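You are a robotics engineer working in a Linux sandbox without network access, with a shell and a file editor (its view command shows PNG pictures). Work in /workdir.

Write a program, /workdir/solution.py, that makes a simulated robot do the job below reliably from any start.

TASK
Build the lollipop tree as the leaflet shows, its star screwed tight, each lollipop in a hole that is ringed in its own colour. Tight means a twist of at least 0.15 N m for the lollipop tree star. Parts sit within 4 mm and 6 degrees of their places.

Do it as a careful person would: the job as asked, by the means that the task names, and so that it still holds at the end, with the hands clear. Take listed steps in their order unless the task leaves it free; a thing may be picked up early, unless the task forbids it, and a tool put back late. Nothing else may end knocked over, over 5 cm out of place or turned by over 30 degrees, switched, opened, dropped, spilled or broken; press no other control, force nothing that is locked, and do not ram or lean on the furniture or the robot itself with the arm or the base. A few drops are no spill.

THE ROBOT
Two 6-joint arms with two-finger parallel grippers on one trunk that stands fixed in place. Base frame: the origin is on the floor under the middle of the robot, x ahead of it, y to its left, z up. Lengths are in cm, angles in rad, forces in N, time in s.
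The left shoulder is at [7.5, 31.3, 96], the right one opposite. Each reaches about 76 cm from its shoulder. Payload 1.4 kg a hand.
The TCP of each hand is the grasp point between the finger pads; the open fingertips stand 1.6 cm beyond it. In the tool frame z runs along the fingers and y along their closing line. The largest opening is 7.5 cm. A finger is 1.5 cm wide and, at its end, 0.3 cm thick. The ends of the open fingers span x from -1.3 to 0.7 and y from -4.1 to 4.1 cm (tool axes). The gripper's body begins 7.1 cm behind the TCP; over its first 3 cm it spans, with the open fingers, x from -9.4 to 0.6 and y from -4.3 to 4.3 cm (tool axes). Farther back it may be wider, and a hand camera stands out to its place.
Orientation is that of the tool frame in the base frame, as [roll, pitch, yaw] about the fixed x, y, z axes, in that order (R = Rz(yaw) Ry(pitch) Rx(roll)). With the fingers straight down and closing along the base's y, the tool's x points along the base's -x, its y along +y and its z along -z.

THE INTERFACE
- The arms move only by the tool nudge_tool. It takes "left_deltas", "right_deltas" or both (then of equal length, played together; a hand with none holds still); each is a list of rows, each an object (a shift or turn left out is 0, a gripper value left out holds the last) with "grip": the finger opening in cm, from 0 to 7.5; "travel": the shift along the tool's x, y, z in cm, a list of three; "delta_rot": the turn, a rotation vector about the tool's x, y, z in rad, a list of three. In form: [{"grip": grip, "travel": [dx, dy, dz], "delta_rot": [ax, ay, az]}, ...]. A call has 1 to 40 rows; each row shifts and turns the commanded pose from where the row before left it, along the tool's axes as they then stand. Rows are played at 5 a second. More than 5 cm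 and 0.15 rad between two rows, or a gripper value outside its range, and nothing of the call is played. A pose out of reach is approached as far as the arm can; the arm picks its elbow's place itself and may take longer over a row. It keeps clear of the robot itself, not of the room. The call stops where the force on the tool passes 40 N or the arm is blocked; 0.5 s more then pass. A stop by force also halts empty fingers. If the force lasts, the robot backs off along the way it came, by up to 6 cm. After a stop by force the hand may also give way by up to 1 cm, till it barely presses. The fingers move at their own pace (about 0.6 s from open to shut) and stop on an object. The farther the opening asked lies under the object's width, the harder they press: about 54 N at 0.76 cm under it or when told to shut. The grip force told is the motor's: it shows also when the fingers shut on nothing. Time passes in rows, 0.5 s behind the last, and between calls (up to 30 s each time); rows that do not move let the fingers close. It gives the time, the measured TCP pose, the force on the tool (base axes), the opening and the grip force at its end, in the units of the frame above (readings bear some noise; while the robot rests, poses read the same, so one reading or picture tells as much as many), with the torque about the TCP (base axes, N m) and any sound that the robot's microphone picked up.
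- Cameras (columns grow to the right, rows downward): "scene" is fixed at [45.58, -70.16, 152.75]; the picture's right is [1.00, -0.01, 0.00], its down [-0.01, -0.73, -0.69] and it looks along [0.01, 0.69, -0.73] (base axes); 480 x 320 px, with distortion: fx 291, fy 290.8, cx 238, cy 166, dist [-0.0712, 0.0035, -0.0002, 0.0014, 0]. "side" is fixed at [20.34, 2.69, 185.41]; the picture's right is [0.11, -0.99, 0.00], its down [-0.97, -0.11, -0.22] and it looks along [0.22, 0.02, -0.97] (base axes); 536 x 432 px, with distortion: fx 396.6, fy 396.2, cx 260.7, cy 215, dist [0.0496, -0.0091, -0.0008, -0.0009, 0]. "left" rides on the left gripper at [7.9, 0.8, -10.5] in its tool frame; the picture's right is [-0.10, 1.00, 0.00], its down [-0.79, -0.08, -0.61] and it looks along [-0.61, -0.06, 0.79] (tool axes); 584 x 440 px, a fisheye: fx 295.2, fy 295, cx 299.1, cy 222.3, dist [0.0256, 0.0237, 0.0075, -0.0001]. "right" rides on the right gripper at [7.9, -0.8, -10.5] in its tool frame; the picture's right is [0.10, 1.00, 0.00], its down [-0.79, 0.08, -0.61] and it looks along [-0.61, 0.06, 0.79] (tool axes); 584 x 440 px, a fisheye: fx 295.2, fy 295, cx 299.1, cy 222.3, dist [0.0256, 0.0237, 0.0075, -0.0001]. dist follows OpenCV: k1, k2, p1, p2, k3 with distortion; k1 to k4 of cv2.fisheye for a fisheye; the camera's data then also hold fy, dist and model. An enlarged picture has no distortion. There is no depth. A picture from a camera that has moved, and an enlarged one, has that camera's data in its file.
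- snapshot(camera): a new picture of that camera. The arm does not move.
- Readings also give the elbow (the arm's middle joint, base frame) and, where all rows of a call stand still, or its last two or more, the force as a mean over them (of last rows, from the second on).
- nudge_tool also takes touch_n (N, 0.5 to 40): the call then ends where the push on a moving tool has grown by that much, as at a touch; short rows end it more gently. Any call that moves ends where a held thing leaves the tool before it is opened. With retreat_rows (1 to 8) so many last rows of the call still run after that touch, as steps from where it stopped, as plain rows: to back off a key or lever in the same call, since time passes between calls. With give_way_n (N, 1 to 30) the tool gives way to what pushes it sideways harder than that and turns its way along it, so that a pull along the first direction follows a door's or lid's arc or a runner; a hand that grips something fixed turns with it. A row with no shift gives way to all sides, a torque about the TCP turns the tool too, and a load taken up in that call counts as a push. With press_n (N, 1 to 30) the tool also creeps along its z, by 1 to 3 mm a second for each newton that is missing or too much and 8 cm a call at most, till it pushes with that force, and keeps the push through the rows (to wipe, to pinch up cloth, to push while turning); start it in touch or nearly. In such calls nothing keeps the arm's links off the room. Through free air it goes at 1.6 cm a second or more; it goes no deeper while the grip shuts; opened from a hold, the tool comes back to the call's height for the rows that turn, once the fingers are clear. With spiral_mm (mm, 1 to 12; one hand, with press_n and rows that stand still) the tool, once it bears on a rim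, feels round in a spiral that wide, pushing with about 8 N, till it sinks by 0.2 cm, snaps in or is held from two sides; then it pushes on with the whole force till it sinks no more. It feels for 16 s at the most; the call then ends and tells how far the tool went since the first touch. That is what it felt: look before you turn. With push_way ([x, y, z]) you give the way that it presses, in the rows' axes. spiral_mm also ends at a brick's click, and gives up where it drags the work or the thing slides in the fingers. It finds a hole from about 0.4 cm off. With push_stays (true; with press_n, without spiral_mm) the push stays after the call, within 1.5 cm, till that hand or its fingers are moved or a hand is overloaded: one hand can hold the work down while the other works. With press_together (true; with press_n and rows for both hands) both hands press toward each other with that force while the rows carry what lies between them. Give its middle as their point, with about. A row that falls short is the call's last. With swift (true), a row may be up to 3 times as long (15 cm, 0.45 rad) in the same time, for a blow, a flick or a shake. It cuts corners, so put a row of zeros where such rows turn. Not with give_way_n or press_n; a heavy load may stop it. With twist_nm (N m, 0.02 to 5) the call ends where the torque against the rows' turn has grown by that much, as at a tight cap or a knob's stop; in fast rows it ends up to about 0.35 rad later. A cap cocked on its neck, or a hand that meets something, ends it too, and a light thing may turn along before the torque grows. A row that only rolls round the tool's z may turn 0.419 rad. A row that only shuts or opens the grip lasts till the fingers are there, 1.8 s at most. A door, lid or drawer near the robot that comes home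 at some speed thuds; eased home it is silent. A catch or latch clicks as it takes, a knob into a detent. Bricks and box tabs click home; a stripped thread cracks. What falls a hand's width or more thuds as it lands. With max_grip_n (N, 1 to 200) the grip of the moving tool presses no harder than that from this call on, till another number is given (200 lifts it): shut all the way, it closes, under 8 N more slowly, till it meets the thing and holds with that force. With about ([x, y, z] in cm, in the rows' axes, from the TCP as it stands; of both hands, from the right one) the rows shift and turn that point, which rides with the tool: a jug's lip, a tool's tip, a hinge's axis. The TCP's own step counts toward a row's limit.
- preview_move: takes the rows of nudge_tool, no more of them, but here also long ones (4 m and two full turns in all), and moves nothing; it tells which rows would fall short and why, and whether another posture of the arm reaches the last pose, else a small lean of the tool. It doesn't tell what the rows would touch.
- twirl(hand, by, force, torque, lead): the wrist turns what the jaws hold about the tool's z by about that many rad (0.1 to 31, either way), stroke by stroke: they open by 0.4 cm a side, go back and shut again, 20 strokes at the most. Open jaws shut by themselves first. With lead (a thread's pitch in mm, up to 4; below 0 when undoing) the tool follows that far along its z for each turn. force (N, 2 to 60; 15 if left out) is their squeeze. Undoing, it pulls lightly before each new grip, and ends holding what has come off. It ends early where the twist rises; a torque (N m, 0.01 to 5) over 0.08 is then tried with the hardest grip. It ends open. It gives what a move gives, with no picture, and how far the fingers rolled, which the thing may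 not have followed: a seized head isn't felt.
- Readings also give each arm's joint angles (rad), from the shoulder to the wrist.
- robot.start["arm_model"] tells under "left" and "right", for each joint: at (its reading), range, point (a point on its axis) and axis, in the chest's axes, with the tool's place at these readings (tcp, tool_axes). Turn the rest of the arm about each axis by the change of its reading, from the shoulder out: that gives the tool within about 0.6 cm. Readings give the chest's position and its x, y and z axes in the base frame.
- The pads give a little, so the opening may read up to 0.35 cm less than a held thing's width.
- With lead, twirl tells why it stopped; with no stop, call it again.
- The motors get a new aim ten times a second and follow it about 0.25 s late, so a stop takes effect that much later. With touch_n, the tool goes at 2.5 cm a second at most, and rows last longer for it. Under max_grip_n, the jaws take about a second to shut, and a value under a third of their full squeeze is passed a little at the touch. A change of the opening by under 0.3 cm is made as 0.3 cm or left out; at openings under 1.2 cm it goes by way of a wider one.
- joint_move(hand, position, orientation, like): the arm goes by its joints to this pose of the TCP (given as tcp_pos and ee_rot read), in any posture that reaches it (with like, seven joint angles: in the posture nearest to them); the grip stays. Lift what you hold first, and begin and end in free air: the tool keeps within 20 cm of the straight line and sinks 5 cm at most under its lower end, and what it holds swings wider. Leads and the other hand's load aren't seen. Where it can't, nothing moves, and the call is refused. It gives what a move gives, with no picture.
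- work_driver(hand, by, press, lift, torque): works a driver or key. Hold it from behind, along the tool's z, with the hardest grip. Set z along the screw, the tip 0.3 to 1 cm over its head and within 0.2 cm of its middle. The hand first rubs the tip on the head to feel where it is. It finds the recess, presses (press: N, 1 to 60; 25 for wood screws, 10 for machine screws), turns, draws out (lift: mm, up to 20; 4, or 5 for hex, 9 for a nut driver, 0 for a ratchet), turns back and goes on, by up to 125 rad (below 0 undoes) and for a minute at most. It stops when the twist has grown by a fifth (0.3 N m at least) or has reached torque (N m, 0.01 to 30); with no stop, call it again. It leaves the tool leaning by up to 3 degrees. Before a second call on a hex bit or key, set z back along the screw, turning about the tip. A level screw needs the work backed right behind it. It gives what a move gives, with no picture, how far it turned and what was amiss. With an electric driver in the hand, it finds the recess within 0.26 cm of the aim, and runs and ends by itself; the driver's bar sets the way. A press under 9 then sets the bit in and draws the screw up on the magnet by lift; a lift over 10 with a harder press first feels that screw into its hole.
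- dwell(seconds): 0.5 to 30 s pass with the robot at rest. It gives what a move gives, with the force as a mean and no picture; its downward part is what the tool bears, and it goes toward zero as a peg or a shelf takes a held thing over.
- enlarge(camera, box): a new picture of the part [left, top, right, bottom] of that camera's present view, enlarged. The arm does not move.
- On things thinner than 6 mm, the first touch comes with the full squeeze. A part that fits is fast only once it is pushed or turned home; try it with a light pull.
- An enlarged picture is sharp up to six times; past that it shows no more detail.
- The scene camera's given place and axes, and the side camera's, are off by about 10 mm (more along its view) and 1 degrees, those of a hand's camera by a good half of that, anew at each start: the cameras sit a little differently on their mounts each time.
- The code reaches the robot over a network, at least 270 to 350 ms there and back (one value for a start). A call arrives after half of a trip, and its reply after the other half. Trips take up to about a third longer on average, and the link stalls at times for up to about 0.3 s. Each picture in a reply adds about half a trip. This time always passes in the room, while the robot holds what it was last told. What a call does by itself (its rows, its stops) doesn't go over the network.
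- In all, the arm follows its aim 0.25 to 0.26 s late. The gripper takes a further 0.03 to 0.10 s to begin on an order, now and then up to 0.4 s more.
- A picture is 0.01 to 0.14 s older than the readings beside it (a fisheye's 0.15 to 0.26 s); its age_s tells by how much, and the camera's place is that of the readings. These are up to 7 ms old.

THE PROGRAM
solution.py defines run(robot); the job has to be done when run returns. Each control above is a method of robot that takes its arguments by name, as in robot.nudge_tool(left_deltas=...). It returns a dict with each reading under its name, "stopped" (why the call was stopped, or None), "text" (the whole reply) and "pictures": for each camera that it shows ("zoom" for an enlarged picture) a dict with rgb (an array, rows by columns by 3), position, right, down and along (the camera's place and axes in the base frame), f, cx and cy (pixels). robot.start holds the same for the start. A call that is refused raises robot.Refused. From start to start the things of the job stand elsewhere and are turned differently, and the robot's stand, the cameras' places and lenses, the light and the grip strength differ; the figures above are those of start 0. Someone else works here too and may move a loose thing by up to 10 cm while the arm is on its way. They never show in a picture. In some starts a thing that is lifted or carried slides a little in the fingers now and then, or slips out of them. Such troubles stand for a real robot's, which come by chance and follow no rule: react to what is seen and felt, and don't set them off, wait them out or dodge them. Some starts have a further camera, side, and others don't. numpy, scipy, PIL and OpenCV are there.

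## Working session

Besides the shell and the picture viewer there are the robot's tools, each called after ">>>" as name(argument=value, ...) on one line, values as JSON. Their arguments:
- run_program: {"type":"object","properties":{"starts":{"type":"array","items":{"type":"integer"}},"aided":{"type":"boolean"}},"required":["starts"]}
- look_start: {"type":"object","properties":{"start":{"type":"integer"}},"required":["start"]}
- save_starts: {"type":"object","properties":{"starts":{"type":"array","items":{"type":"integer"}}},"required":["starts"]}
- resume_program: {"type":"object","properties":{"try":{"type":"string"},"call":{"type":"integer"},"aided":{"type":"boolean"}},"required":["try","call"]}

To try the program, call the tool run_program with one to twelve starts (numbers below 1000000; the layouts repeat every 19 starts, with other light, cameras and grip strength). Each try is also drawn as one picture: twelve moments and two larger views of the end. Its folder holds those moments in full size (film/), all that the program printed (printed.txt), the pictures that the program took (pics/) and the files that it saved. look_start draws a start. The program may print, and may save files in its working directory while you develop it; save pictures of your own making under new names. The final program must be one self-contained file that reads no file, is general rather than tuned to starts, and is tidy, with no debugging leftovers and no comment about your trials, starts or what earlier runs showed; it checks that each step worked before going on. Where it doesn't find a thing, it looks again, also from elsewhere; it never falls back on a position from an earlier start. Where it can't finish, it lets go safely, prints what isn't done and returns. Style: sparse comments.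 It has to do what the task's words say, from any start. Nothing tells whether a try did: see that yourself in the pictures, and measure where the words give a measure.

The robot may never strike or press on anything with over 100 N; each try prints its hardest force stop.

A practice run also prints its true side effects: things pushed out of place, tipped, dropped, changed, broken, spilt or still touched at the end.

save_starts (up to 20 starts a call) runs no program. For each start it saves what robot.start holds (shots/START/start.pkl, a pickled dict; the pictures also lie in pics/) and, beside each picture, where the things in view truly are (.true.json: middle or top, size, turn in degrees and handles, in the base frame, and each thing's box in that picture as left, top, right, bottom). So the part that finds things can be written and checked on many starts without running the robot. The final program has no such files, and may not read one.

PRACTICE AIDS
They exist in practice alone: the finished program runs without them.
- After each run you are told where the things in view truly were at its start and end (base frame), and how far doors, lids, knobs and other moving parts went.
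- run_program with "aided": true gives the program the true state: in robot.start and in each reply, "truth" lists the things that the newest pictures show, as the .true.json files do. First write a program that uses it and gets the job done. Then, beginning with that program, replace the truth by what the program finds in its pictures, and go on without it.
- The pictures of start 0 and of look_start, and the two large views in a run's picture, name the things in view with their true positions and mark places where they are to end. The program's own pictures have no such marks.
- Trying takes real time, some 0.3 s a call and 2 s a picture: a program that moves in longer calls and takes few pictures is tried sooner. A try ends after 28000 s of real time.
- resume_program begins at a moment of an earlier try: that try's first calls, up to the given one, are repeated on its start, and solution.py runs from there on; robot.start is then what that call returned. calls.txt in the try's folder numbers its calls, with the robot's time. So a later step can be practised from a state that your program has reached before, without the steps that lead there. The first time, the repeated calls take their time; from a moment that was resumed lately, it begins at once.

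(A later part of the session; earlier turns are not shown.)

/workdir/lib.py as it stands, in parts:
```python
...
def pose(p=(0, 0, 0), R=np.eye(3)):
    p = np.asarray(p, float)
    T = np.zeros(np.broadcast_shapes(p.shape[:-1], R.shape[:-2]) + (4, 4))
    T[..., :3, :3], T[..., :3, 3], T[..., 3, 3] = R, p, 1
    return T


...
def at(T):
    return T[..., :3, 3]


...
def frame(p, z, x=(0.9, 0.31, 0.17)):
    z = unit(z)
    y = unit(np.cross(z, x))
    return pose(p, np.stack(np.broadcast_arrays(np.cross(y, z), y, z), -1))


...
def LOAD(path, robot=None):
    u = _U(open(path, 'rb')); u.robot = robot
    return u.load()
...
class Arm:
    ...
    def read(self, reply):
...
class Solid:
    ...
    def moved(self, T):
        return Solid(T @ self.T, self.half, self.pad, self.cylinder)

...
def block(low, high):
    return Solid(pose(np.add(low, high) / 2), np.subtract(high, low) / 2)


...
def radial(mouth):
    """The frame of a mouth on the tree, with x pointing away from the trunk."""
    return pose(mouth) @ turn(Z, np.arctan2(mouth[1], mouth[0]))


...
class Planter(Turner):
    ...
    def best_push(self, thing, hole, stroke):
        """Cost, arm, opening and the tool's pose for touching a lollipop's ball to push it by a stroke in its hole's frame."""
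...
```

```bash
cd /workdir; grep -n "def locate" -A32 dev/p2b.py; grep -n "def fit" -A42 dev/p2b.py | head -80; grep -n "def showing" -B22 -A12 dev/p2c.py
```

```text
180:def locate(views, thing, guesses, spread, pivot, sway=0, more=()):
181-    """The pose near one of the guesses that suits the views best, and how well the last view shows it; more views help with a stick."""
182-    T, quality = max((fit(views, thing.pieces, T, spread, pivot=pivot) for T in guesses), key=lambda result: result[1])
183-    if len(views) > 1:
184-        quality = fit(views[-1:], thing.pieces, T, [0.05] * 3 + [1e-3] * 3, (0.1,))[1]
185-    if thing.kind == 'lollipop' and sway and quality > 0.2:
186-        way, evidence = aim_stick([*more, *views], thing.pieces, T, sway)
187-        swing = angle(way, -axis(T))
188-        sure = evidence > (5 if swing > 0.3 else 2 if thing.holder and thing.holder.grasp.zone == 'stick' else 3)
189-        if sure or evidence > 1.5 and swing < 0.1:
190-            T = fit(views, thing.pieces, frame(at(T), -way, axis(T, 0)), BALL_SPREAD, (0.15, 0.1, 0.08))[0]
191-        LOG('      evidence', evidence, np.degrees(swing))  #D
192-        quality = quality if sure else min(quality, 0.4)
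193-    return T, quality
86:def fit(views, pieces, T, spread, reaches=(0.7, 0.6, 0.45, 0.35, 0.25, 0.15, 0.1), pivot=np.eye(4)):
87-    """The pose near T whose outline suits the views, and the share of the outline that lies on edges.
88-
89-    spread is the doubt about T along and about the axes of the pivot, a frame fixed in the shape."""
90-    start, back = T @ pivot, inv(pivot)
91-    x = np.zeros(6 + 2 * len(views))
92-    sway = np.r_[spread, np.full(2 * len(views), 0.04)]
93-    for reach in reaches:
94-        sets = [edges(view, pieces, T, reach) for view in views]
95-        sure = np.concatenate([s[3] for s in sets])
96-        if not len(sure):
97-            return T, 0.0
98-
99-        def miss(x):
100-            M = start @ twist(x) @ back
101-            return np.concatenate([((v.project(carry(M, p)) - px) * n).sum(1) + unit(n) @ x[6 + 2 * k:8 + 2 * k]
102-                                   for k, (v, (p, n, px, _)) in enumerate(zip(views, sets))])
103-
104-        r = miss(x)
105-        J = np.stack([(miss(x + d) - r) / 1e-4 for d in np.eye(len(x)) * 1e-4], 1)
106-        step = np.zeros(len(x))
107-        for width in (reach, reach / 2, reach / 3, reach / 4):
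108-            weight = sure / (1 + ((r + J @ step) / width) ** 2) ** 2 / (0.05 + reach / 3) ** 2
109-            step = -np.linalg.solve(J.T * weight @ J + np.diag(sway ** -2), J.T * weight @ r + x / sway ** 2)
110-        x += step
111-        T = start @ twist(x) @ back
112-    return T, float(np.sum((sure > 0.25) & (np.abs(r + J @ step) < 0.08)) / (len(sure) + 5))
113-
114-
115-def stick_evidence(view, colour, ball, ways, fine):
116-    """For each direction from the ball, how much the view speaks for a stick that runs and, if fine, ends there."""
117-    eye = at(view.T)
118-    across = unit(np.cross(ways, ball - eye))[:, None]
119-    length = norm(np.cross(ways, unit(ball + 5 * ways - eye)))
120-
121-    def look(along, offsets):
122-        points = ball + ways[:, None] * along[..., None]
123-        px = view.project(points)
124-        rays = unit(points - eye)
125-        beside = norm(np.cross(ball - eye, rays)) > BALL + 0.2
126-        px = px[:, :, None] + (view.project(points + STICK * across) - px)[:, :, None] * np.array(offsets)[:, None]
127-        seen = view.sample(unhidden(view), px).min(-1) * (beside | (norm(points - eye) < norm(ball - eye) - 1.5))
128-        return view.sample(view.smooth, px, 1.0), view.sample(view.tone, px, -9.0), seen, beside
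3-# ---------------------------------------------------------------- finding the parts
4-
5-SWEETS = ['red', 'orange', 'green', 'blue', 'purple', 'pink']
6-PAINT = {'trunk': 'wood', 'tier': 'white', 'bead': 'teal', 'star': 'yellow'}
7-MIDDLE = {'lollipop': 0, 'trunk': BODY / 2, 'tier': DISC, 'bead': BEAD / 2, 'star': 2.3}
8-
9-
10-class Thing:
11-    def __init__(self, kind, T, colour=None):
12-        self.kind, self.T, self.colour = kind, T, colour or PAINT[kind]
13-        self.name, self.label = f'{colour} {kind}' if colour else kind, colour or kind
14-        self.pieces = [(self.colour if c is None else c, points) for c, points in SHAPES[kind]]
15-        self.holder, self.placed, self.failures = None, False, []
16-
17-    @property
18-    def middle(self):
19-        return at(self.T) + MIDDLE[self.kind] * axis(self.T)
20-
21-    @property
22-    def upright(self):
23-        return axis(self.T)[2] > 0.97 and not self.holder
24-
25:    def showing(self, views):
26-        """The nearest views that show this thing's colour where it is taken to be."""
27-        def shows(view):
28-            patch = view.project(carry(frame(self.middle, self.middle - at(view.T)), circle(8, 0.7)))
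29-            return np.mean((unlike(view.sample(view.tone, patch), self.colour) < 2.5) * view.sample(unhidden(view), patch)) > 0.4
30-
31-        return sorted([v for v in views if norm(at(v.T) - self.middle) < 55 and shows(v)], key=lambda v: norm(at(v.T) - self.middle))[:6]
32-
33-
34-def woodiness(view):
35-    def grade():
36-        u, v = view.tone[..., 0], view.tone[..., 1]
37-        return np.clip((u - 0.42) / 0.13, 0, 1) * (u < 0.9) * (np.abs(v - 0.2 * u) < 0.09)
```

```bash
cd /workdir; sed -n 38,140p dev/p4.py; grep -E "SEEN" runs/049_start9/log.txt | cut -c1-150 | head -30
```

```text
    'tier': [drum(6, 0, DISC), drum(1.65, 0, HUB)],
    'bead': [drum(1.4, 0, BEAD)],
    'star': [drum(1.4, 0, 1.5), drum(0.9, 1.5, 2.75), drum(1.3, -0.56, 0.56).moved(pose(3.26 * Z) @ turn(X, PI / 2))]
            + [block((-0.2, -0.56, 0), (0.2, 0.56, 2.2)).moved(pose(3.26 * Z) @ turn(Y, k * 2 * PI / 5)) for k in range(5)],
}
FILLING = {
    'lollipop': np.vstack([[0, 0, 0, BALL], beads((0, 0, -1.6), (0, 0, 0.25 - TIP), 0.35, 0.25, 11)]),
    'trunk': np.vstack([beads((0, 0, 1.2), (0, 0, BODY - 1.2), 1.6, 1.6, 6), beads((0, 0, -0.8), (0, 0, SHAFT - 0.8), 0.85, 0.85, 11),
                        beads((0, 0, SHAFT), (0, 0, ROD - 0.3), 0.35, 0.35, 6)]),
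    'tier': np.vstack([np.c_[np.r_[circle(24, 5.1, 0.93), circle(12, 3.3, 0.93)], np.full(36, 1.0)], [0, 0, 1.5, 1.65]]),
    'bead': np.c_[tube(0.7, 0.7, BEAD - 0.7, 6), np.full(12, 0.75)],
    'star': np.vstack([np.c_[circle(6, 0.7, 0.75), np.full(6, 0.75)], [[0, 0, 3.26, 1.1]],
                       [[1.7 * np.sin(a), 0, 3.26 + 1.7 * np.cos(a), 0.65] for a in np.arange(5) * 2 * PI / 5]]),
}


def solids_of(thing, T=None):
    return [s.moved(thing.T if T is None else T) for s in SOLIDS[thing.kind]]


def gaps(balls, solids, others=None):
    """For each sphere, the gap to the nearest solid or other sphere, up to FAR."""
    flat = np.nan_to_num(balls.reshape(-1, 4))
    gap = np.full(len(flat), FAR)
    low, high = (flat[:, :3] - flat[:, 3:] - FAR).T.copy(), (flat[:, :3] + flat[:, 3:] + FAR).T.copy()
    lowest, highest = low.min(1, initial=np.inf), high.max(1, initial=-np.inf)

    def near(a, b):
        if (a > highest).any() or (b < lowest).any():
            return []
        k = np.flatnonzero((low[2] < b[2]) & (low[1] < b[1]) & (high[1] > a[1]))
        return k[(low[0, k] < b[0]) & (high[0, k] > a[0]) & (high[2, k] > a[2])]

    for solid in solids:
        extent = np.abs(solid.T[:3, :3]) @ solid.half + solid.pad
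        k = near(at(solid.T) - extent, at(solid.T) + extent)
        if len(k):
            gap[k] = np.minimum(gap[k], solid.distance(flat[k, :3]) - flat[k, 3])
    for group in [] if others is None else np.array_split(others, len(others) // 12 + 1):
        k = near((group[:, :3] - group[:, 3:]).min(0), (group[:, :3] + group[:, 3:]).max(0))
        if len(k):
            gap[k] = np.minimum(gap[k], (cdist(flat[k, :3], group[:, :3]) - group[:, 3]).min(1) - flat[k, 3])
    return gap.reshape(balls.shape[:-1])


class Room:
    """The two arms among the things and fixtures that are known."""

    def __init__(self, robot):
        self.arms = [Arm(robot, 'left'), Arm(robot, 'right')]
        self.random = np.random.default_rng(0)
        level = self.arms[0].shoulder[2]
        self.stand = [block((-30, -44, level - 16), (17.7, 44, level - 6)), block((-12, -7, level - 6), (6, 7, level + 90))]
        self.fixtures, self.things = [], []

    def other(self, arm):
        return self.arms[arm is self.arms[0]]

    def solids(self, skip=()):
        return self.stand + self.fixtures + [s for t in self.things if not t.holder and t not in skip for s in solids_of(t)]

    def carried(self, arm):
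        return spheres(inv(arm.hold), FILLING[arm.load.kind]) if arm.load else None

    def margins(self, arm, q, width=None, skip=(), load='as held', alone=False):
        """The smallest gap around the arm at joint angles q, and the room left in that posture."""
        body, spare = arm.body(q, width, self.carried(arm) if isinstance(load, str) else load)
        other = self.other(arm)
        others = None if alone else other.body(other.q, load=None if other.load in skip else self.carried(other))[0]
        return np.c_[gaps(body, self.solids(skip), others).min(-1), np.minimum(spare, 20 * leeway(q))]

    def clearance(self, arm, q, *details, **options):
        """The smallest gap around the arm at joint angles q; negative where they can't be taken."""
        q = np.asarray(q)
        gap = np.full(q.shape[:-1], -9.0)
        valid = leeway(q) > 0
        around, spare = self.margins(arm, q[valid].reshape(-1, 6), *details, **options).T
        gap[valid] = np.where(spare > 0, around, -9)
        return gap

    def route(self, arm, goal, width=None, direct=True, margin=1.5):
        """Joint angles that lead to the goal with room to spare, or None."""
        width = arm.width if arm.load else max(arm.width, width or 0)
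        ends = np.array([arm.q, goal])
        tight = self.margins(arm, ends, width) - 0.15
        marks = lambda q: carry(arm.fk(q), [[0, 0, 1], [9, 0, -11], [-9, 0, -7]])
        if tight[1, 0] < -0.6:
            return None

        def free(a, b):
            a, b = np.broadcast_arrays(np.atleast_2d(a), np.atleast_2d(b))
            good = np.ones(len(a), bool)
            count = int(np.abs(b - a).max() / 0.035) + 3
            for offset in range(3):
                if good.any():
                    q = (a[good] + (b - a)[good] * np.linspace(0, 1, count)[offset::3, None, None]).reshape(-1, 6)
                    away = norm(marks(q)[:, None] - marks(ends)).max(-1)
                    needed = np.minimum((tight + away[..., None] * [0.15, 0.05]).min(1), [margin, 0])
                    good[good] = (self.margins(arm, q, width) > needed).all(1).reshape(-1, good.sum()).all(0)
            return good

        if direct and free(*ends)[0]:
            return [goal]
1006    SEEN red [8.8 0.  0. ] [-0.05 -0.62  5.8 ] truth ([52.3, 1.6, 80.0], 5, 12.0)
1006    SEEN purple [7.12 5.17 0.  ] [ 0.6  -0.11  5.8 ] truth ([51.0, 7.3, 80.0], 6, -125.0)
1006    SEEN orange [ 7.12 -5.17  0.  ] [0.68 0.22 5.8 ] truth ([51.0, -3.3, 80.0], 6, -48.0)
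1006    SEEN blue [2.72 8.37 0.  ] [0.56 0.11 5.8 ] truth ([46.3, 10.6, 80.0], 5, -98.0)
1006    SEEN green [ 2.72 -8.37  0.  ] [ 0.67 -0.11  5.8 ] truth ([46.2, -6.8, 80.0], 6, -145.0)
1006    SEEN green [-2.72  8.37  0.  ] [0.57 0.12 5.8 ] truth ([40.7, 10.6, 80.0], 5, -116.0)
1006    SEEN blue [-2.72 -8.37  0.  ] [ 0.68 -0.02  5.8 ] truth ([40.6, -6.7, 80.0], 6, 91.0)
1006    SEEN orange [-7.12  5.17  0.  ] [ 0.61 -0.02  5.8 ] truth ([36.2, 7.4, 80.0], 5, -127.0)
1006    SEEN purple [-7.12 -5.17  0.  ] [0.61 0.08 5.8 ] truth ([36.1, -3.4, 80.0], 5, 116.0)
1006    SEEN red [-8.8  0.   0. ] [0.62 0.12 5.8 ] truth ([34.4, 2.0, 80.0], 5, 83.0)
1201    SEEN red [8.8 0.  0. ] [-0.15 -0.65  5.8 ] truth ([52.2, 1.6, 80.0], 6, 13.0)
1201    SEEN purple [7.12 5.17 0.  ] [ 0.66 -0.06  5.8 ] truth ([51.0, 7.3, 80.0], 6, -125.0)
1201    SEEN orange [ 7.12 -5.17  0.  ] [0.61 0.38 5.8 ] truth ([51.0, -3.3, 80.0], 6, -49.0)
1201    SEEN blue [2.72 8.37 0.  ] [0.66 0.1  5.8 ] truth ([46.3, 10.6, 80.0], 5, -98.0)
1201    SEEN green [ 2.72 -8.37  0.  ] [ 0.68 -0.11  5.8 ] truth ([46.2, -6.8, 80.0], 6, -145.0)
1201    SEEN green [-2.72  8.37  0.  ] [0.6  0.15 5.8 ] truth ([40.7, 10.6, 80.0], 5, -116.0)
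1201    SEEN blue [-2.72 -8.37  0.  ] [0.72 0.05 5.8 ] truth ([40.6, -6.7, 80.0], 6, 91.0)
1201    SEEN orange [-7.12  5.17  0.  ] [ 0.62 -0.04  5.8 ] truth ([36.2, 7.4, 80.0], 5, -127.0)
1201    SEEN purple [-7.12 -5.17  0.  ] [0.67 0.13 5.8 ] truth ([36.1, -3.4, 80.0], 5, 116.0)
1201    SEEN red [-8.8  0.   0. ] [0.63 0.25 5.8 ] truth ([34.4, 1.9, 80.0], 6, 83.0)
1201    SEEN pink [3.25 3.25 9.6 ] [-0.61 -0.51  5.92] truth ([47.0, 4.5, 89.7], 7, -103.0)
1201    SEEN pink [ 3.25 -3.25  9.6 ] [-0.75  0.67  5.92] truth ([46.5, -1.0, 89.7], 9, -73.0)
1201    SEEN pink [-3.25  3.25  9.6 ] [-0.61 -0.02  5.92] truth ([40.4, -1.0, 89.7], 7, 34.0)
1201    SEEN pink [-3.25 -3.25  9.6 ] [-0.6   0.61  5.92] truth ([40.4, -1.0, 89.7], 7, 34.0)
1329    SEEN red [8.8 0.  0. ] [-0.25 -0.59  5.8 ] truth ([52.2, 1.6, 80.0], 6, 14.0)
1329    SEEN purple [7.12 5.17 0.  ] [ 0.64 -0.16  5.8 ] truth ([51.0, 7.3, 80.0], 6, -124.0)
1329    SEEN orange [ 7.12 -5.17  0.  ] [0.62 0.11 5.8 ] truth ([50.9, -3.4, 80.0], 6, -49.0)
1329    SEEN blue [2.72 8.37 0.  ] [0.55 0.23 5.8 ] truth ([46.3, 10.7, 80.0], 5, -98.0)
1329    SEEN green [ 2.72 -8.37  0.  ] [ 0.71 -0.1   5.8 ] truth ([46.2, -6.8, 80.0], 6, -145.0)
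1329    SEEN green [-2.72  8.37  0.  ] [0.59 0.15 5.8 ] truth ([40.7, 10.6, 80.0], 5, -116.0)
```

```bash
cd /workdir; cat t22.py; cat tl.py; ls runs/049_start1/*.pkl runs/049_start9/*.pkl | tr '\n' ' '; cat ed.py; cat build.sh
```

```text
exec(open('tl.py').read())
import time
t,=LOAD('runs/049_start9/at1313.pkl');t.__class__=Job
for a in t.arms: a.rest = np.array([0.35 * a.side, -0.3, 1.8, 1.22, 0, 0]);a.q=a.rest
for s in t.slots[-4:]:
    hole=t.base@radial(s.mouth);T0=s.thing.T;t0=time.time()
    for w in [(1,0),(1,1),(0,1),(-1,1),(-1,0),(-1,-1),(0,-1),(1,-1)]:
        w=np.array([*w,0.]);s.thing.T=hole@frame(5.9*Z-.68*w,6.8*Z-.68*w)
        c,a,width,T=t.best_push(s.thing,hole,.85*w);print(w[:2],round(c,1),a and (a.name[0],width,axis(T).round(2),(hole[:3,:3]@unit(w)@T[:3,:3]).round(2)))
    s.thing.T=T0;print(time.time()-t0)
import os,glob,sys;os.environ['OFF']='1';exec(open('lib.py').read())
from PIL import Image
BX={0:48,1:43,2:53,3:48,4:48,5:43,6:38,7:48,8:38,9:43,10:38,11:43,13:48,14:48,15:48,16:43,17:43,18:43}
def nominal(s): s%=19;return np.array([BX[s],{2:-3}.get(s,7 if s in(1,3,5,6,7,14,17,18) else 2),77.2])
def tdir(x):
    t,y=np.radians([x['tilt'],x['yaw']]);return np.array([np.sin(t)*np.cos(y),np.sin(t)*np.sin(y),np.cos(t)])
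SETS=[0,1,2,5,9,10,11,14,17]
def ortho(vs,z,xs,ys,img=lambda v:v.smooth):
    P=np.stack([*np.meshgrid(xs,ys,indexing='ij'),np.full((len(xs),len(ys)),z)],-1)
    L=[]
    for a in {v.arm for v in vs}:
        own=[v for v in vs if v.arm is a]
        free=ndimage.binary_erosion(np.max([v.rgb.mean(-1) for v in own],0)>.5*a.white.mean(),iterations=3).astype(np.float32)
        for v in own:
            px=v.project(P);o=v.sample(img(v),px);o[(v.sample(free,px)<.99)|(v.ray(px)[...,2]>-.5)]=np.nan;L.append(o)
    return np.array(L)
def draw(v,pieces,T,im=None,reach=.1,s=1):
    if im is None: im=cv2.resize(v.rgb,None,fx=s,fy=s)
    p,n,px,w=edges(v,pieces,T,reach)
    for a,b in zip(v.project(carry(T,p)),w):
        cv2.circle(im,tuple(int(round((c+.5)*s-.5)) for c in a),1,(0,255,0) if b>.25 else (255,0,0),-1)
    return im
def mont(ims,n,name='a.png',size=None):
    if size: ims=[cv2.resize(i,size,interpolation=cv2.INTER_AREA) for i in ims]
    ims=list(ims)+[np.zeros_like(ims[0])]*(-len(ims)%n)
    Image.fromarray(np.vstack([np.hstack(ims[k:k+n]) for k in range(0,len(ims),n)])).save(name)
def tri(vs,pxs):
    D=[v.ray(np.array(p,float)) for v,p in zip(vs,pxs)];M=[np.eye(3)-np.outer(d,d) for d in D]
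    return np.linalg.solve(sum(M),sum(m@at(v.T) for m,v in zip(M,vs)))
def getset(s):
    A,V,tr,T=LOAD(f'cal/cal{s}.pkl');vs=[v for t,v in V if t!='tips']
    for v in vs:v.place()
    return A,vs,tr,T,T@pose(-nominal(s)-[.7,0,0])
def check(things,tr,W):
    tr=list(tr)
    for t in things:
        if t is None: print('  MISSING');continue
        T=inv(W)@t.T;c=at(T)+axis(T)*{'lollipop':-3.1,'trunk':6.4,'tier':1.55,'bead':1.3,'star':2.7}[t.kind]
        m=[x for x in tr if t.name.split()[0] in x['name'] and norm(c-x['centre'])<4]
        e=c-m[0]['centre'] if m else None;tl=np.degrees(angle(axis(T),Z))
        if m: tr.remove(m[0])
        if e is None or norm(e)>.8 or abs(tl-m[0]['tilt'])>8 or getattr(t,'quality',1)<.35: print('  ',t.name,c,'err',e,'tilt',round(tl),m and m[0]['tilt'],'q',round(getattr(t,'quality',1),2),getattr(t,'n',''))
    print('  unmatched',[(x['name'],x['centre']) for x in tr])
import warnings;warnings.filterwarnings('ignore')
ALL=[s for s in range(19) if os.path.exists(f'sv/{s}.pkl')]
def getsv(s):
    t,tr=LOAD(f'sv/{s}.pkl');return t,tr,t.base@pose(-nominal(s)-[.7,0,0])
PAL=np.array([(220,30,30),(255,140,0),(0,180,0),(30,60,255),(140,50,200),(255,150,200),(0,200,200),(255,255,0),(170,120,50),(220,190,140),(255,255,255),(90,110,130),(140,140,140),(30,30,30),(90,50,10),(0,0,0)],np.uint8)
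def crop(v,p,r,im=None,n=200):
    E=frame(at(v.T),p-at(v.T),axis(v.T,0));d=norm(p-at(v.T));g=np.linspace(-r,r,n)
    px=v.project(carry(E,np.stack([*np.meshgrid(g,g),np.full((n,n),d)],-1)))
    return v.sample(v.rgb if im is None else im,px)
def nearest(vs,p,k):
    ok=[v for v in vs if v.sample(unhidden(v),v.project(p[None]))[0]>.5 and (p-at(v.T))@axis(v.T)>0]
    return sorted(ok,key=lambda v:norm(at(v.T)-p))[:k]
def tpos(tr,W,name): return [carry(W,[x['centre']])[0] for x in tr if name in x['name']]

def getst(s):
    t,tr=LOAD(f'st/{s}.pkl');t.__class__=globals().get('Job',Turner);level=t.arms[0].shoulder[2]
    t.stand[0]=block((-30, -44, level - 16), (17.7, 44, level - 6))
    for y in t.things: y.failures=[];y.pieces=Thing(y.kind,y.T,y.colour if y.kind=='lollipop' else None).pieces
    return t,tr
def desc(g):
    M=inv(g.G);a=axis(M);return f'{g.zone} sl{np.degrees(np.arctan2(-a[0],-a[2])):.0f} sk{np.degrees(np.arcsin(a[1])):.0f} h{carry(g.G,[g.point])[0,2]:.1f} d{g.point[2]}'
def paint(v,T,tag='',n=380,r=5.0,pc=None):
    im=v.rgb.copy();S=2;im=cv2.resize(im,None,fx=S,fy=S,interpolation=cv2.INTER_CUBIC)
    p,_,_=silhouette(v,[('x',GLOBE),('x',tube(STICK,-TIP,-NECK,24))],T)
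    P=(v.project(carry(T,p))+.5)*S-.5
    for a in P: cv2.circle(im,tuple(int(round(c)) for c in a),2,(0,255,0),-1)
    lo,hi=P.min(0),P.max(0);c=(lo+hi)/2;h=max((hi-lo).max()/2*1.25,100)
    im=cv2.resize(cv2.getRectSubPix(im,(int(2*h),int(2*h)),tuple(c)),(n,n),interpolation=cv2.INTER_AREA)
    cv2.putText(im,tag,(4,16),0,.5,(255,255,0),1);return im
runs/049_start1/at1111.pkl runs/049_start1/at1227.pkl runs/049_start1/at1268.pkl runs/049_start1/at1311.pkl runs/049_start1/at1350.pkl runs/049_start1/at1401.pkl runs/049_start1/at1432.pkl runs/049_start1/at1449.pkl runs/049_start1/at1466.pkl runs/049_start1/at1502.pkl runs/049_start1/at164.pkl runs/049_start1/at192.pkl runs/049_start1/at215.pkl runs/049_start1/at455.pkl runs/049_start1/at520.pkl runs/049_start1/at537.pkl runs/049_start1/at584.pkl runs/049_start1/at613.pkl runs/049_start1/at675.pkl runs/049_start1/at691.pkl runs/049_start1/at716.pkl runs/049_start1/at746.pkl runs/049_start1/at859.pkl runs/049_start1/at910.pkl runs/049_start1/at929.pkl runs/049_start1/at993.pkl runs/049_start1/survey.pkl runs/049_start9/at1034.pkl runs/049_start9/at1066.pkl runs/049_start9/at1136.pkl runs/049_start9/at1185.pkl runs/049_start9/at1217.pkl runs/049_start9/at1237.pkl runs/049_start9/at1255.pkl runs/049_start9/at1270.pkl runs/049_start9/at1284.pkl runs/049_start9/at1298.pkl runs/049_start9/at1313.pkl runs/049_start9/at1344.pkl runs/049_start9/at1363.pkl runs/049_start9/at1380.pkl runs/049_start9/at1394.pkl runs/049_start9/at1408.pkl runs/049_start9/at142.pkl runs/049_start9/at1421.pkl runs/049_start9/at1438.pkl runs/049_start9/at1458.pkl runs/049_start9/at1474.pkl runs/049_start9/at1487.pkl runs/049_start9/at1503.pkl runs/049_start9/at1520.pkl runs/049_start9/at1537.pkl runs/049_start9/at1550.pkl runs/049_start9/at1614.pkl runs/049_start9/at1649.pkl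 runs/049_start9/at1663.pkl runs/049_start9/at1679.pkl runs/049_start9/at1694.pkl runs/049_start9/at170.pkl runs/049_start9/at1724.pkl runs/049_start9/at1741.pkl runs/049_start9/at1757.pkl runs/049_start9/at1774.pkl runs/049_start9/at1791.pkl runs/049_start9/at1808.pkl runs/049_start9/at195.pkl runs/049_start9/at431.pkl runs/049_start9/at494.pkl runs/049_start9/at524.pkl runs/049_start9/at552.pkl runs/049_start9/at586.pkl runs/049_start9/at711.pkl runs/049_start9/at754.pkl runs/049_start9/at800.pkl runs/049_start9/at831.pkl runs/049_start9/at859.pkl runs/049_start9/at910.pkl runs/049_start9/at974.pkl runs/049_start9/at990.pkl runs/049_start9/survey.pkl def sub(f,a,b):
    f=f'/workdir/dev/{f}.py';s=open(f).read();assert s.count(a)==1,(f,a,s.count(a));open(f,'w').write(s.replace(a,b))
#!/bin/bash
# build.sh [extra files] -> solution.py (debug build) and lib.py
cd /workdir; cat dev/p1.py dev/dbg.py dev/p[2-9]*.py > lib.py; cat lib.py "$@" > solution.py
```

```bash
cd /workdir; export OMP_NUM_THREADS=1 OPENBLAS_NUM_THREADS=1; cat > t23.py <<'E'
exec(open('tl.py').read())
import time
t,=LOAD('runs/049_start9/at1313.pkl');t.__class__=Job
level = t.arms[0].shoulder[2]; t.stand = [block((-30, -44, level - 16), (17.7, 44, level - 6)), block((-12, -7, level - 6), (6, 7, level + 90))]
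for a in t.arms: a.rest = np.array([0.35 * a.side, -0.3, 1.8, 1.22, 0, 0]);a.q=a.rest
dx,dy=map(float,sys.argv[1:3]);S=pose([dx,dy,0])
t.base=S@t.base;t.fixtures=[f.moved(S) if k<5 else f for k,f in enumerate(t.fixtures)][:5]
for x in t.things: x.T=S@x.T;x.failures=[]
print(at(t.base))
for s in t.slots[4:14]:
    hole=t.base@radial(s.mouth);T0=s.thing.T;t0=time.time();o=[]
    for w in [(0,1),(0,-1),(-1,0),(1,0)]:
        w=np.array([*w,0.]);b=-.25*w+.62*(X if w[1] else Y);s.thing.T=hole@frame(5.8*Z+b,6.7*Z+b)
        c,a,width,T=t.best_push(s.thing,hole,.35*w);o.append(f'{c:6.1f} {a and a.name[0]} {width}')
    s.thing.T=T0;print(s.mouth[:2],o,round(time.time()-t0,1))
E
(python t23.py 10 -5 > o0.txt &  python t23.py 5 5 > o1.txt; wait); (python t23.py 0 0 > o2.txt & python t23.py -5 5 > o3.txt; wait); cat o0.txt o1.txt o2.txt o3.txt
```

```text
[52.73 -3.66 77.82]
[8.8 0. ] ['1000.0 None None', '1000.0 None None', '1000.0 None None', '1000.0 None None'] 2.6
[7.12 5.17] ['1000.0 None None', '1000.0 None None', '   7.9 l 0', '  11.3 l 4.6'] 2.6
[ 7.12 -5.17] ['1000.0 None None', '1000.0 None None', '   7.0 r 0', '  12.0 r 4.6'] 2.5
[2.72 8.37] ['   6.4 l 3.5', '  10.9 l 0', '   2.5 l 1.7', '   7.5 l 3.5'] 2.6
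[ 2.72 -8.37] ['1000.0 None None', '   6.2 r 3.5', '   2.5 r 1.7', '   8.1 r 4.6'] 2.7
[-2.72  8.37] ['   3.7 l 1.7', '   7.6 l 3.5', '   6.9 r 0', '   6.8 l 3.5'] 2.8
[-2.72 -8.37] ['   7.6 r 3.5', '   3.2 r 1.7', '   3.4 r 1.7', '   6.7 r 3.5'] 2.7
[-7.12  5.17] ['   3.2 l 1.7', '   2.6 l 1.7', '   1.9 r 1.7', '   6.1 l 3.5'] 2.9
[-7.12 -5.17] ['   3.2 r 1.7', '   2.5 r 1.7', '   2.5 l 1.7', '   6.1 r 3.5'] 2.7
[-8.8  0. ] ['   2.6 r 1.7', '   3.3 l 1.7', '   7.5 l 0', '   6.5 r 3.5'] 2.7
[47.73  6.34 77.82]
[8.8 0. ] ['1000.0 None None', '1000.0 None None', '1000.0 None None', '1000.0 None None'] 2.7
[7.12 5.17] ['   8.4 l 3.5', '1000.0 None None', '   6.6 l 0', '   8.5 l 4.6'] 2.6
[ 7.12 -5.17] ['1000.0 None None', '   8.5 r 3.5', '   6.9 r 0', '  10.9 r 4.6'] 2.5
[2.72 8.37] ['   5.3 l 4.6', '   5.3 l 3.5', '   2.0 l 1.7', '   6.9 l 3.5'] 2.7
[ 2.72 -8.37] ['   5.2 r 3.5', '   5.2 r 4.6', '   1.9 r 1.7', '   8.0 r 4.6'] 2.7
[-2.72  8.37] ['   2.8 l 1.7', '   5.5 l 4.6', '   2.2 l 1.7', '   6.6 l 3.5'] 3.1
[-2.72 -8.37] ['   7.6 r 3.5', '   3.1 r 1.7', '   6.5 l 0', '   6.5 r 3.5'] 2.9
[-7.12  5.17] ['   3.1 l 1.7', '   2.4 l 1.7', '   2.7 r 1.7', '   6.1 l 3.5'] 2.8
[-7.12 -5.17] ['   3.1 r 1.7', '   2.6 r 1.7', '   1.7 l 1.7', '   6.2 r 3.5'] 2.9
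[-8.8  0. ] ['   3.5 r 1.7', '   2.5 l 1.7', '   6.7 r 0', '   6.1 l 3.5'] 2.9
[42.73  1.34 77.82]
[8.8 0. ] ['  20.9 l 3.5', '1000.0 None None', '  12.8 l 0', '  17.6 l 4.6'] 3.0
[7.12 5.17] ['   8.3 l 3.5', '1000.0 None None', '   6.5 l 0', '   7.5 l 3.5'] 2.7
[ 7.12 -5.17] ['1000.0 None None', '   8.1 r 3.5', '   6.8 r 0', '   9.2 r 3.5'] 2.8
[2.72 8.37] ['   4.7 l 3.5', '   4.6 l 3.5', '   1.8 l 1.7', '   6.8 l 3.5'] 2.8
[ 2.72 -8.37] ['   4.6 r 3.5', '   4.6 r 3.5', '   1.7 r 1.7', '   7.1 r 3.5'] 2.8
[-2.72  8.37] ['   2.8 l 1.7', '   7.6 l 3.5', '   6.8 l 0', '   6.5 l 3.5'] 3.1
[-2.72 -8.37] ['   7.6 r 3.5', '   2.8 r 1.7', '   7.1 l 0', '   6.2 r 3.5'] 3.0
[-7.12  5.17] ['   3.1 l 1.7', '   2.3 l 1.7', '   4.3 r 1.7', '   6.1 l 3.5'] 3.0
[-7.12 -5.17] ['   3.1 r 1.7', '   2.6 r 1.7', '   2.0 l 1.7', '   6.2 r 3.5'] 2.9
[-8.8  0. ] ['   2.6 r 1.7', '   2.5 l 1.7', '1000.0 None None', '   6.2 l 3.5'] 2.6
[37.73  6.34 77.82]
[8.8 0. ] ['  14.6 l 3.5', '   4.4 l 1.7', '   6.7 l 0', '   7.6 l 3.5'] 2.9
[7.12 5.17] ['   4.2 l 1.7', '  14.9 l 3.5', '   6.5 l 0', '   7.0 l 3.5'] 3.1
[ 7.12 -5.17] ['   4.3 l 1.7', '   6.3 r 3.5', '   6.8 r 0', '   8.0 r 3.5'] 2.9
[2.72 8.37] ['   2.5 l 1.7', '   4.6 l 3.5', '   1.7 l 1.7', '   6.6 l 3.5'] 2.8
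[ 2.72 -8.37] ['   4.1 l 1.7', '   3.2 r 1.7', '   1.7 r 1.7', '   6.7 r 3.5'] 2.9
[-2.72  8.37] ['   2.7 l 1.7', '   5.4 l 4.6', '   2.2 l 1.7', '   6.5 l 3.5'] 3.0
[-2.72 -8.37] ['   3.5 r 1.7', '   2.8 r 1.7', '   6.3 l 0', '   6.1 r 3.5'] 3.1
[-7.12  5.17] ['   3.1 l 1.7', '   2.3 l 1.7', '1000.0 None None', '   6.2 l 3.5'] 2.8
[-7.12 -5.17] ['   3.3 r 1.7', '   2.6 l 1.7', '   9.9 l 1.7', '   6.2 r 3.5'] 2.8
[-8.8  0. ] ['   2.7 r 1.7', '   2.5 l 1.7', '1000.0 None None', '   6.1 l 3.5'] 2.6
```

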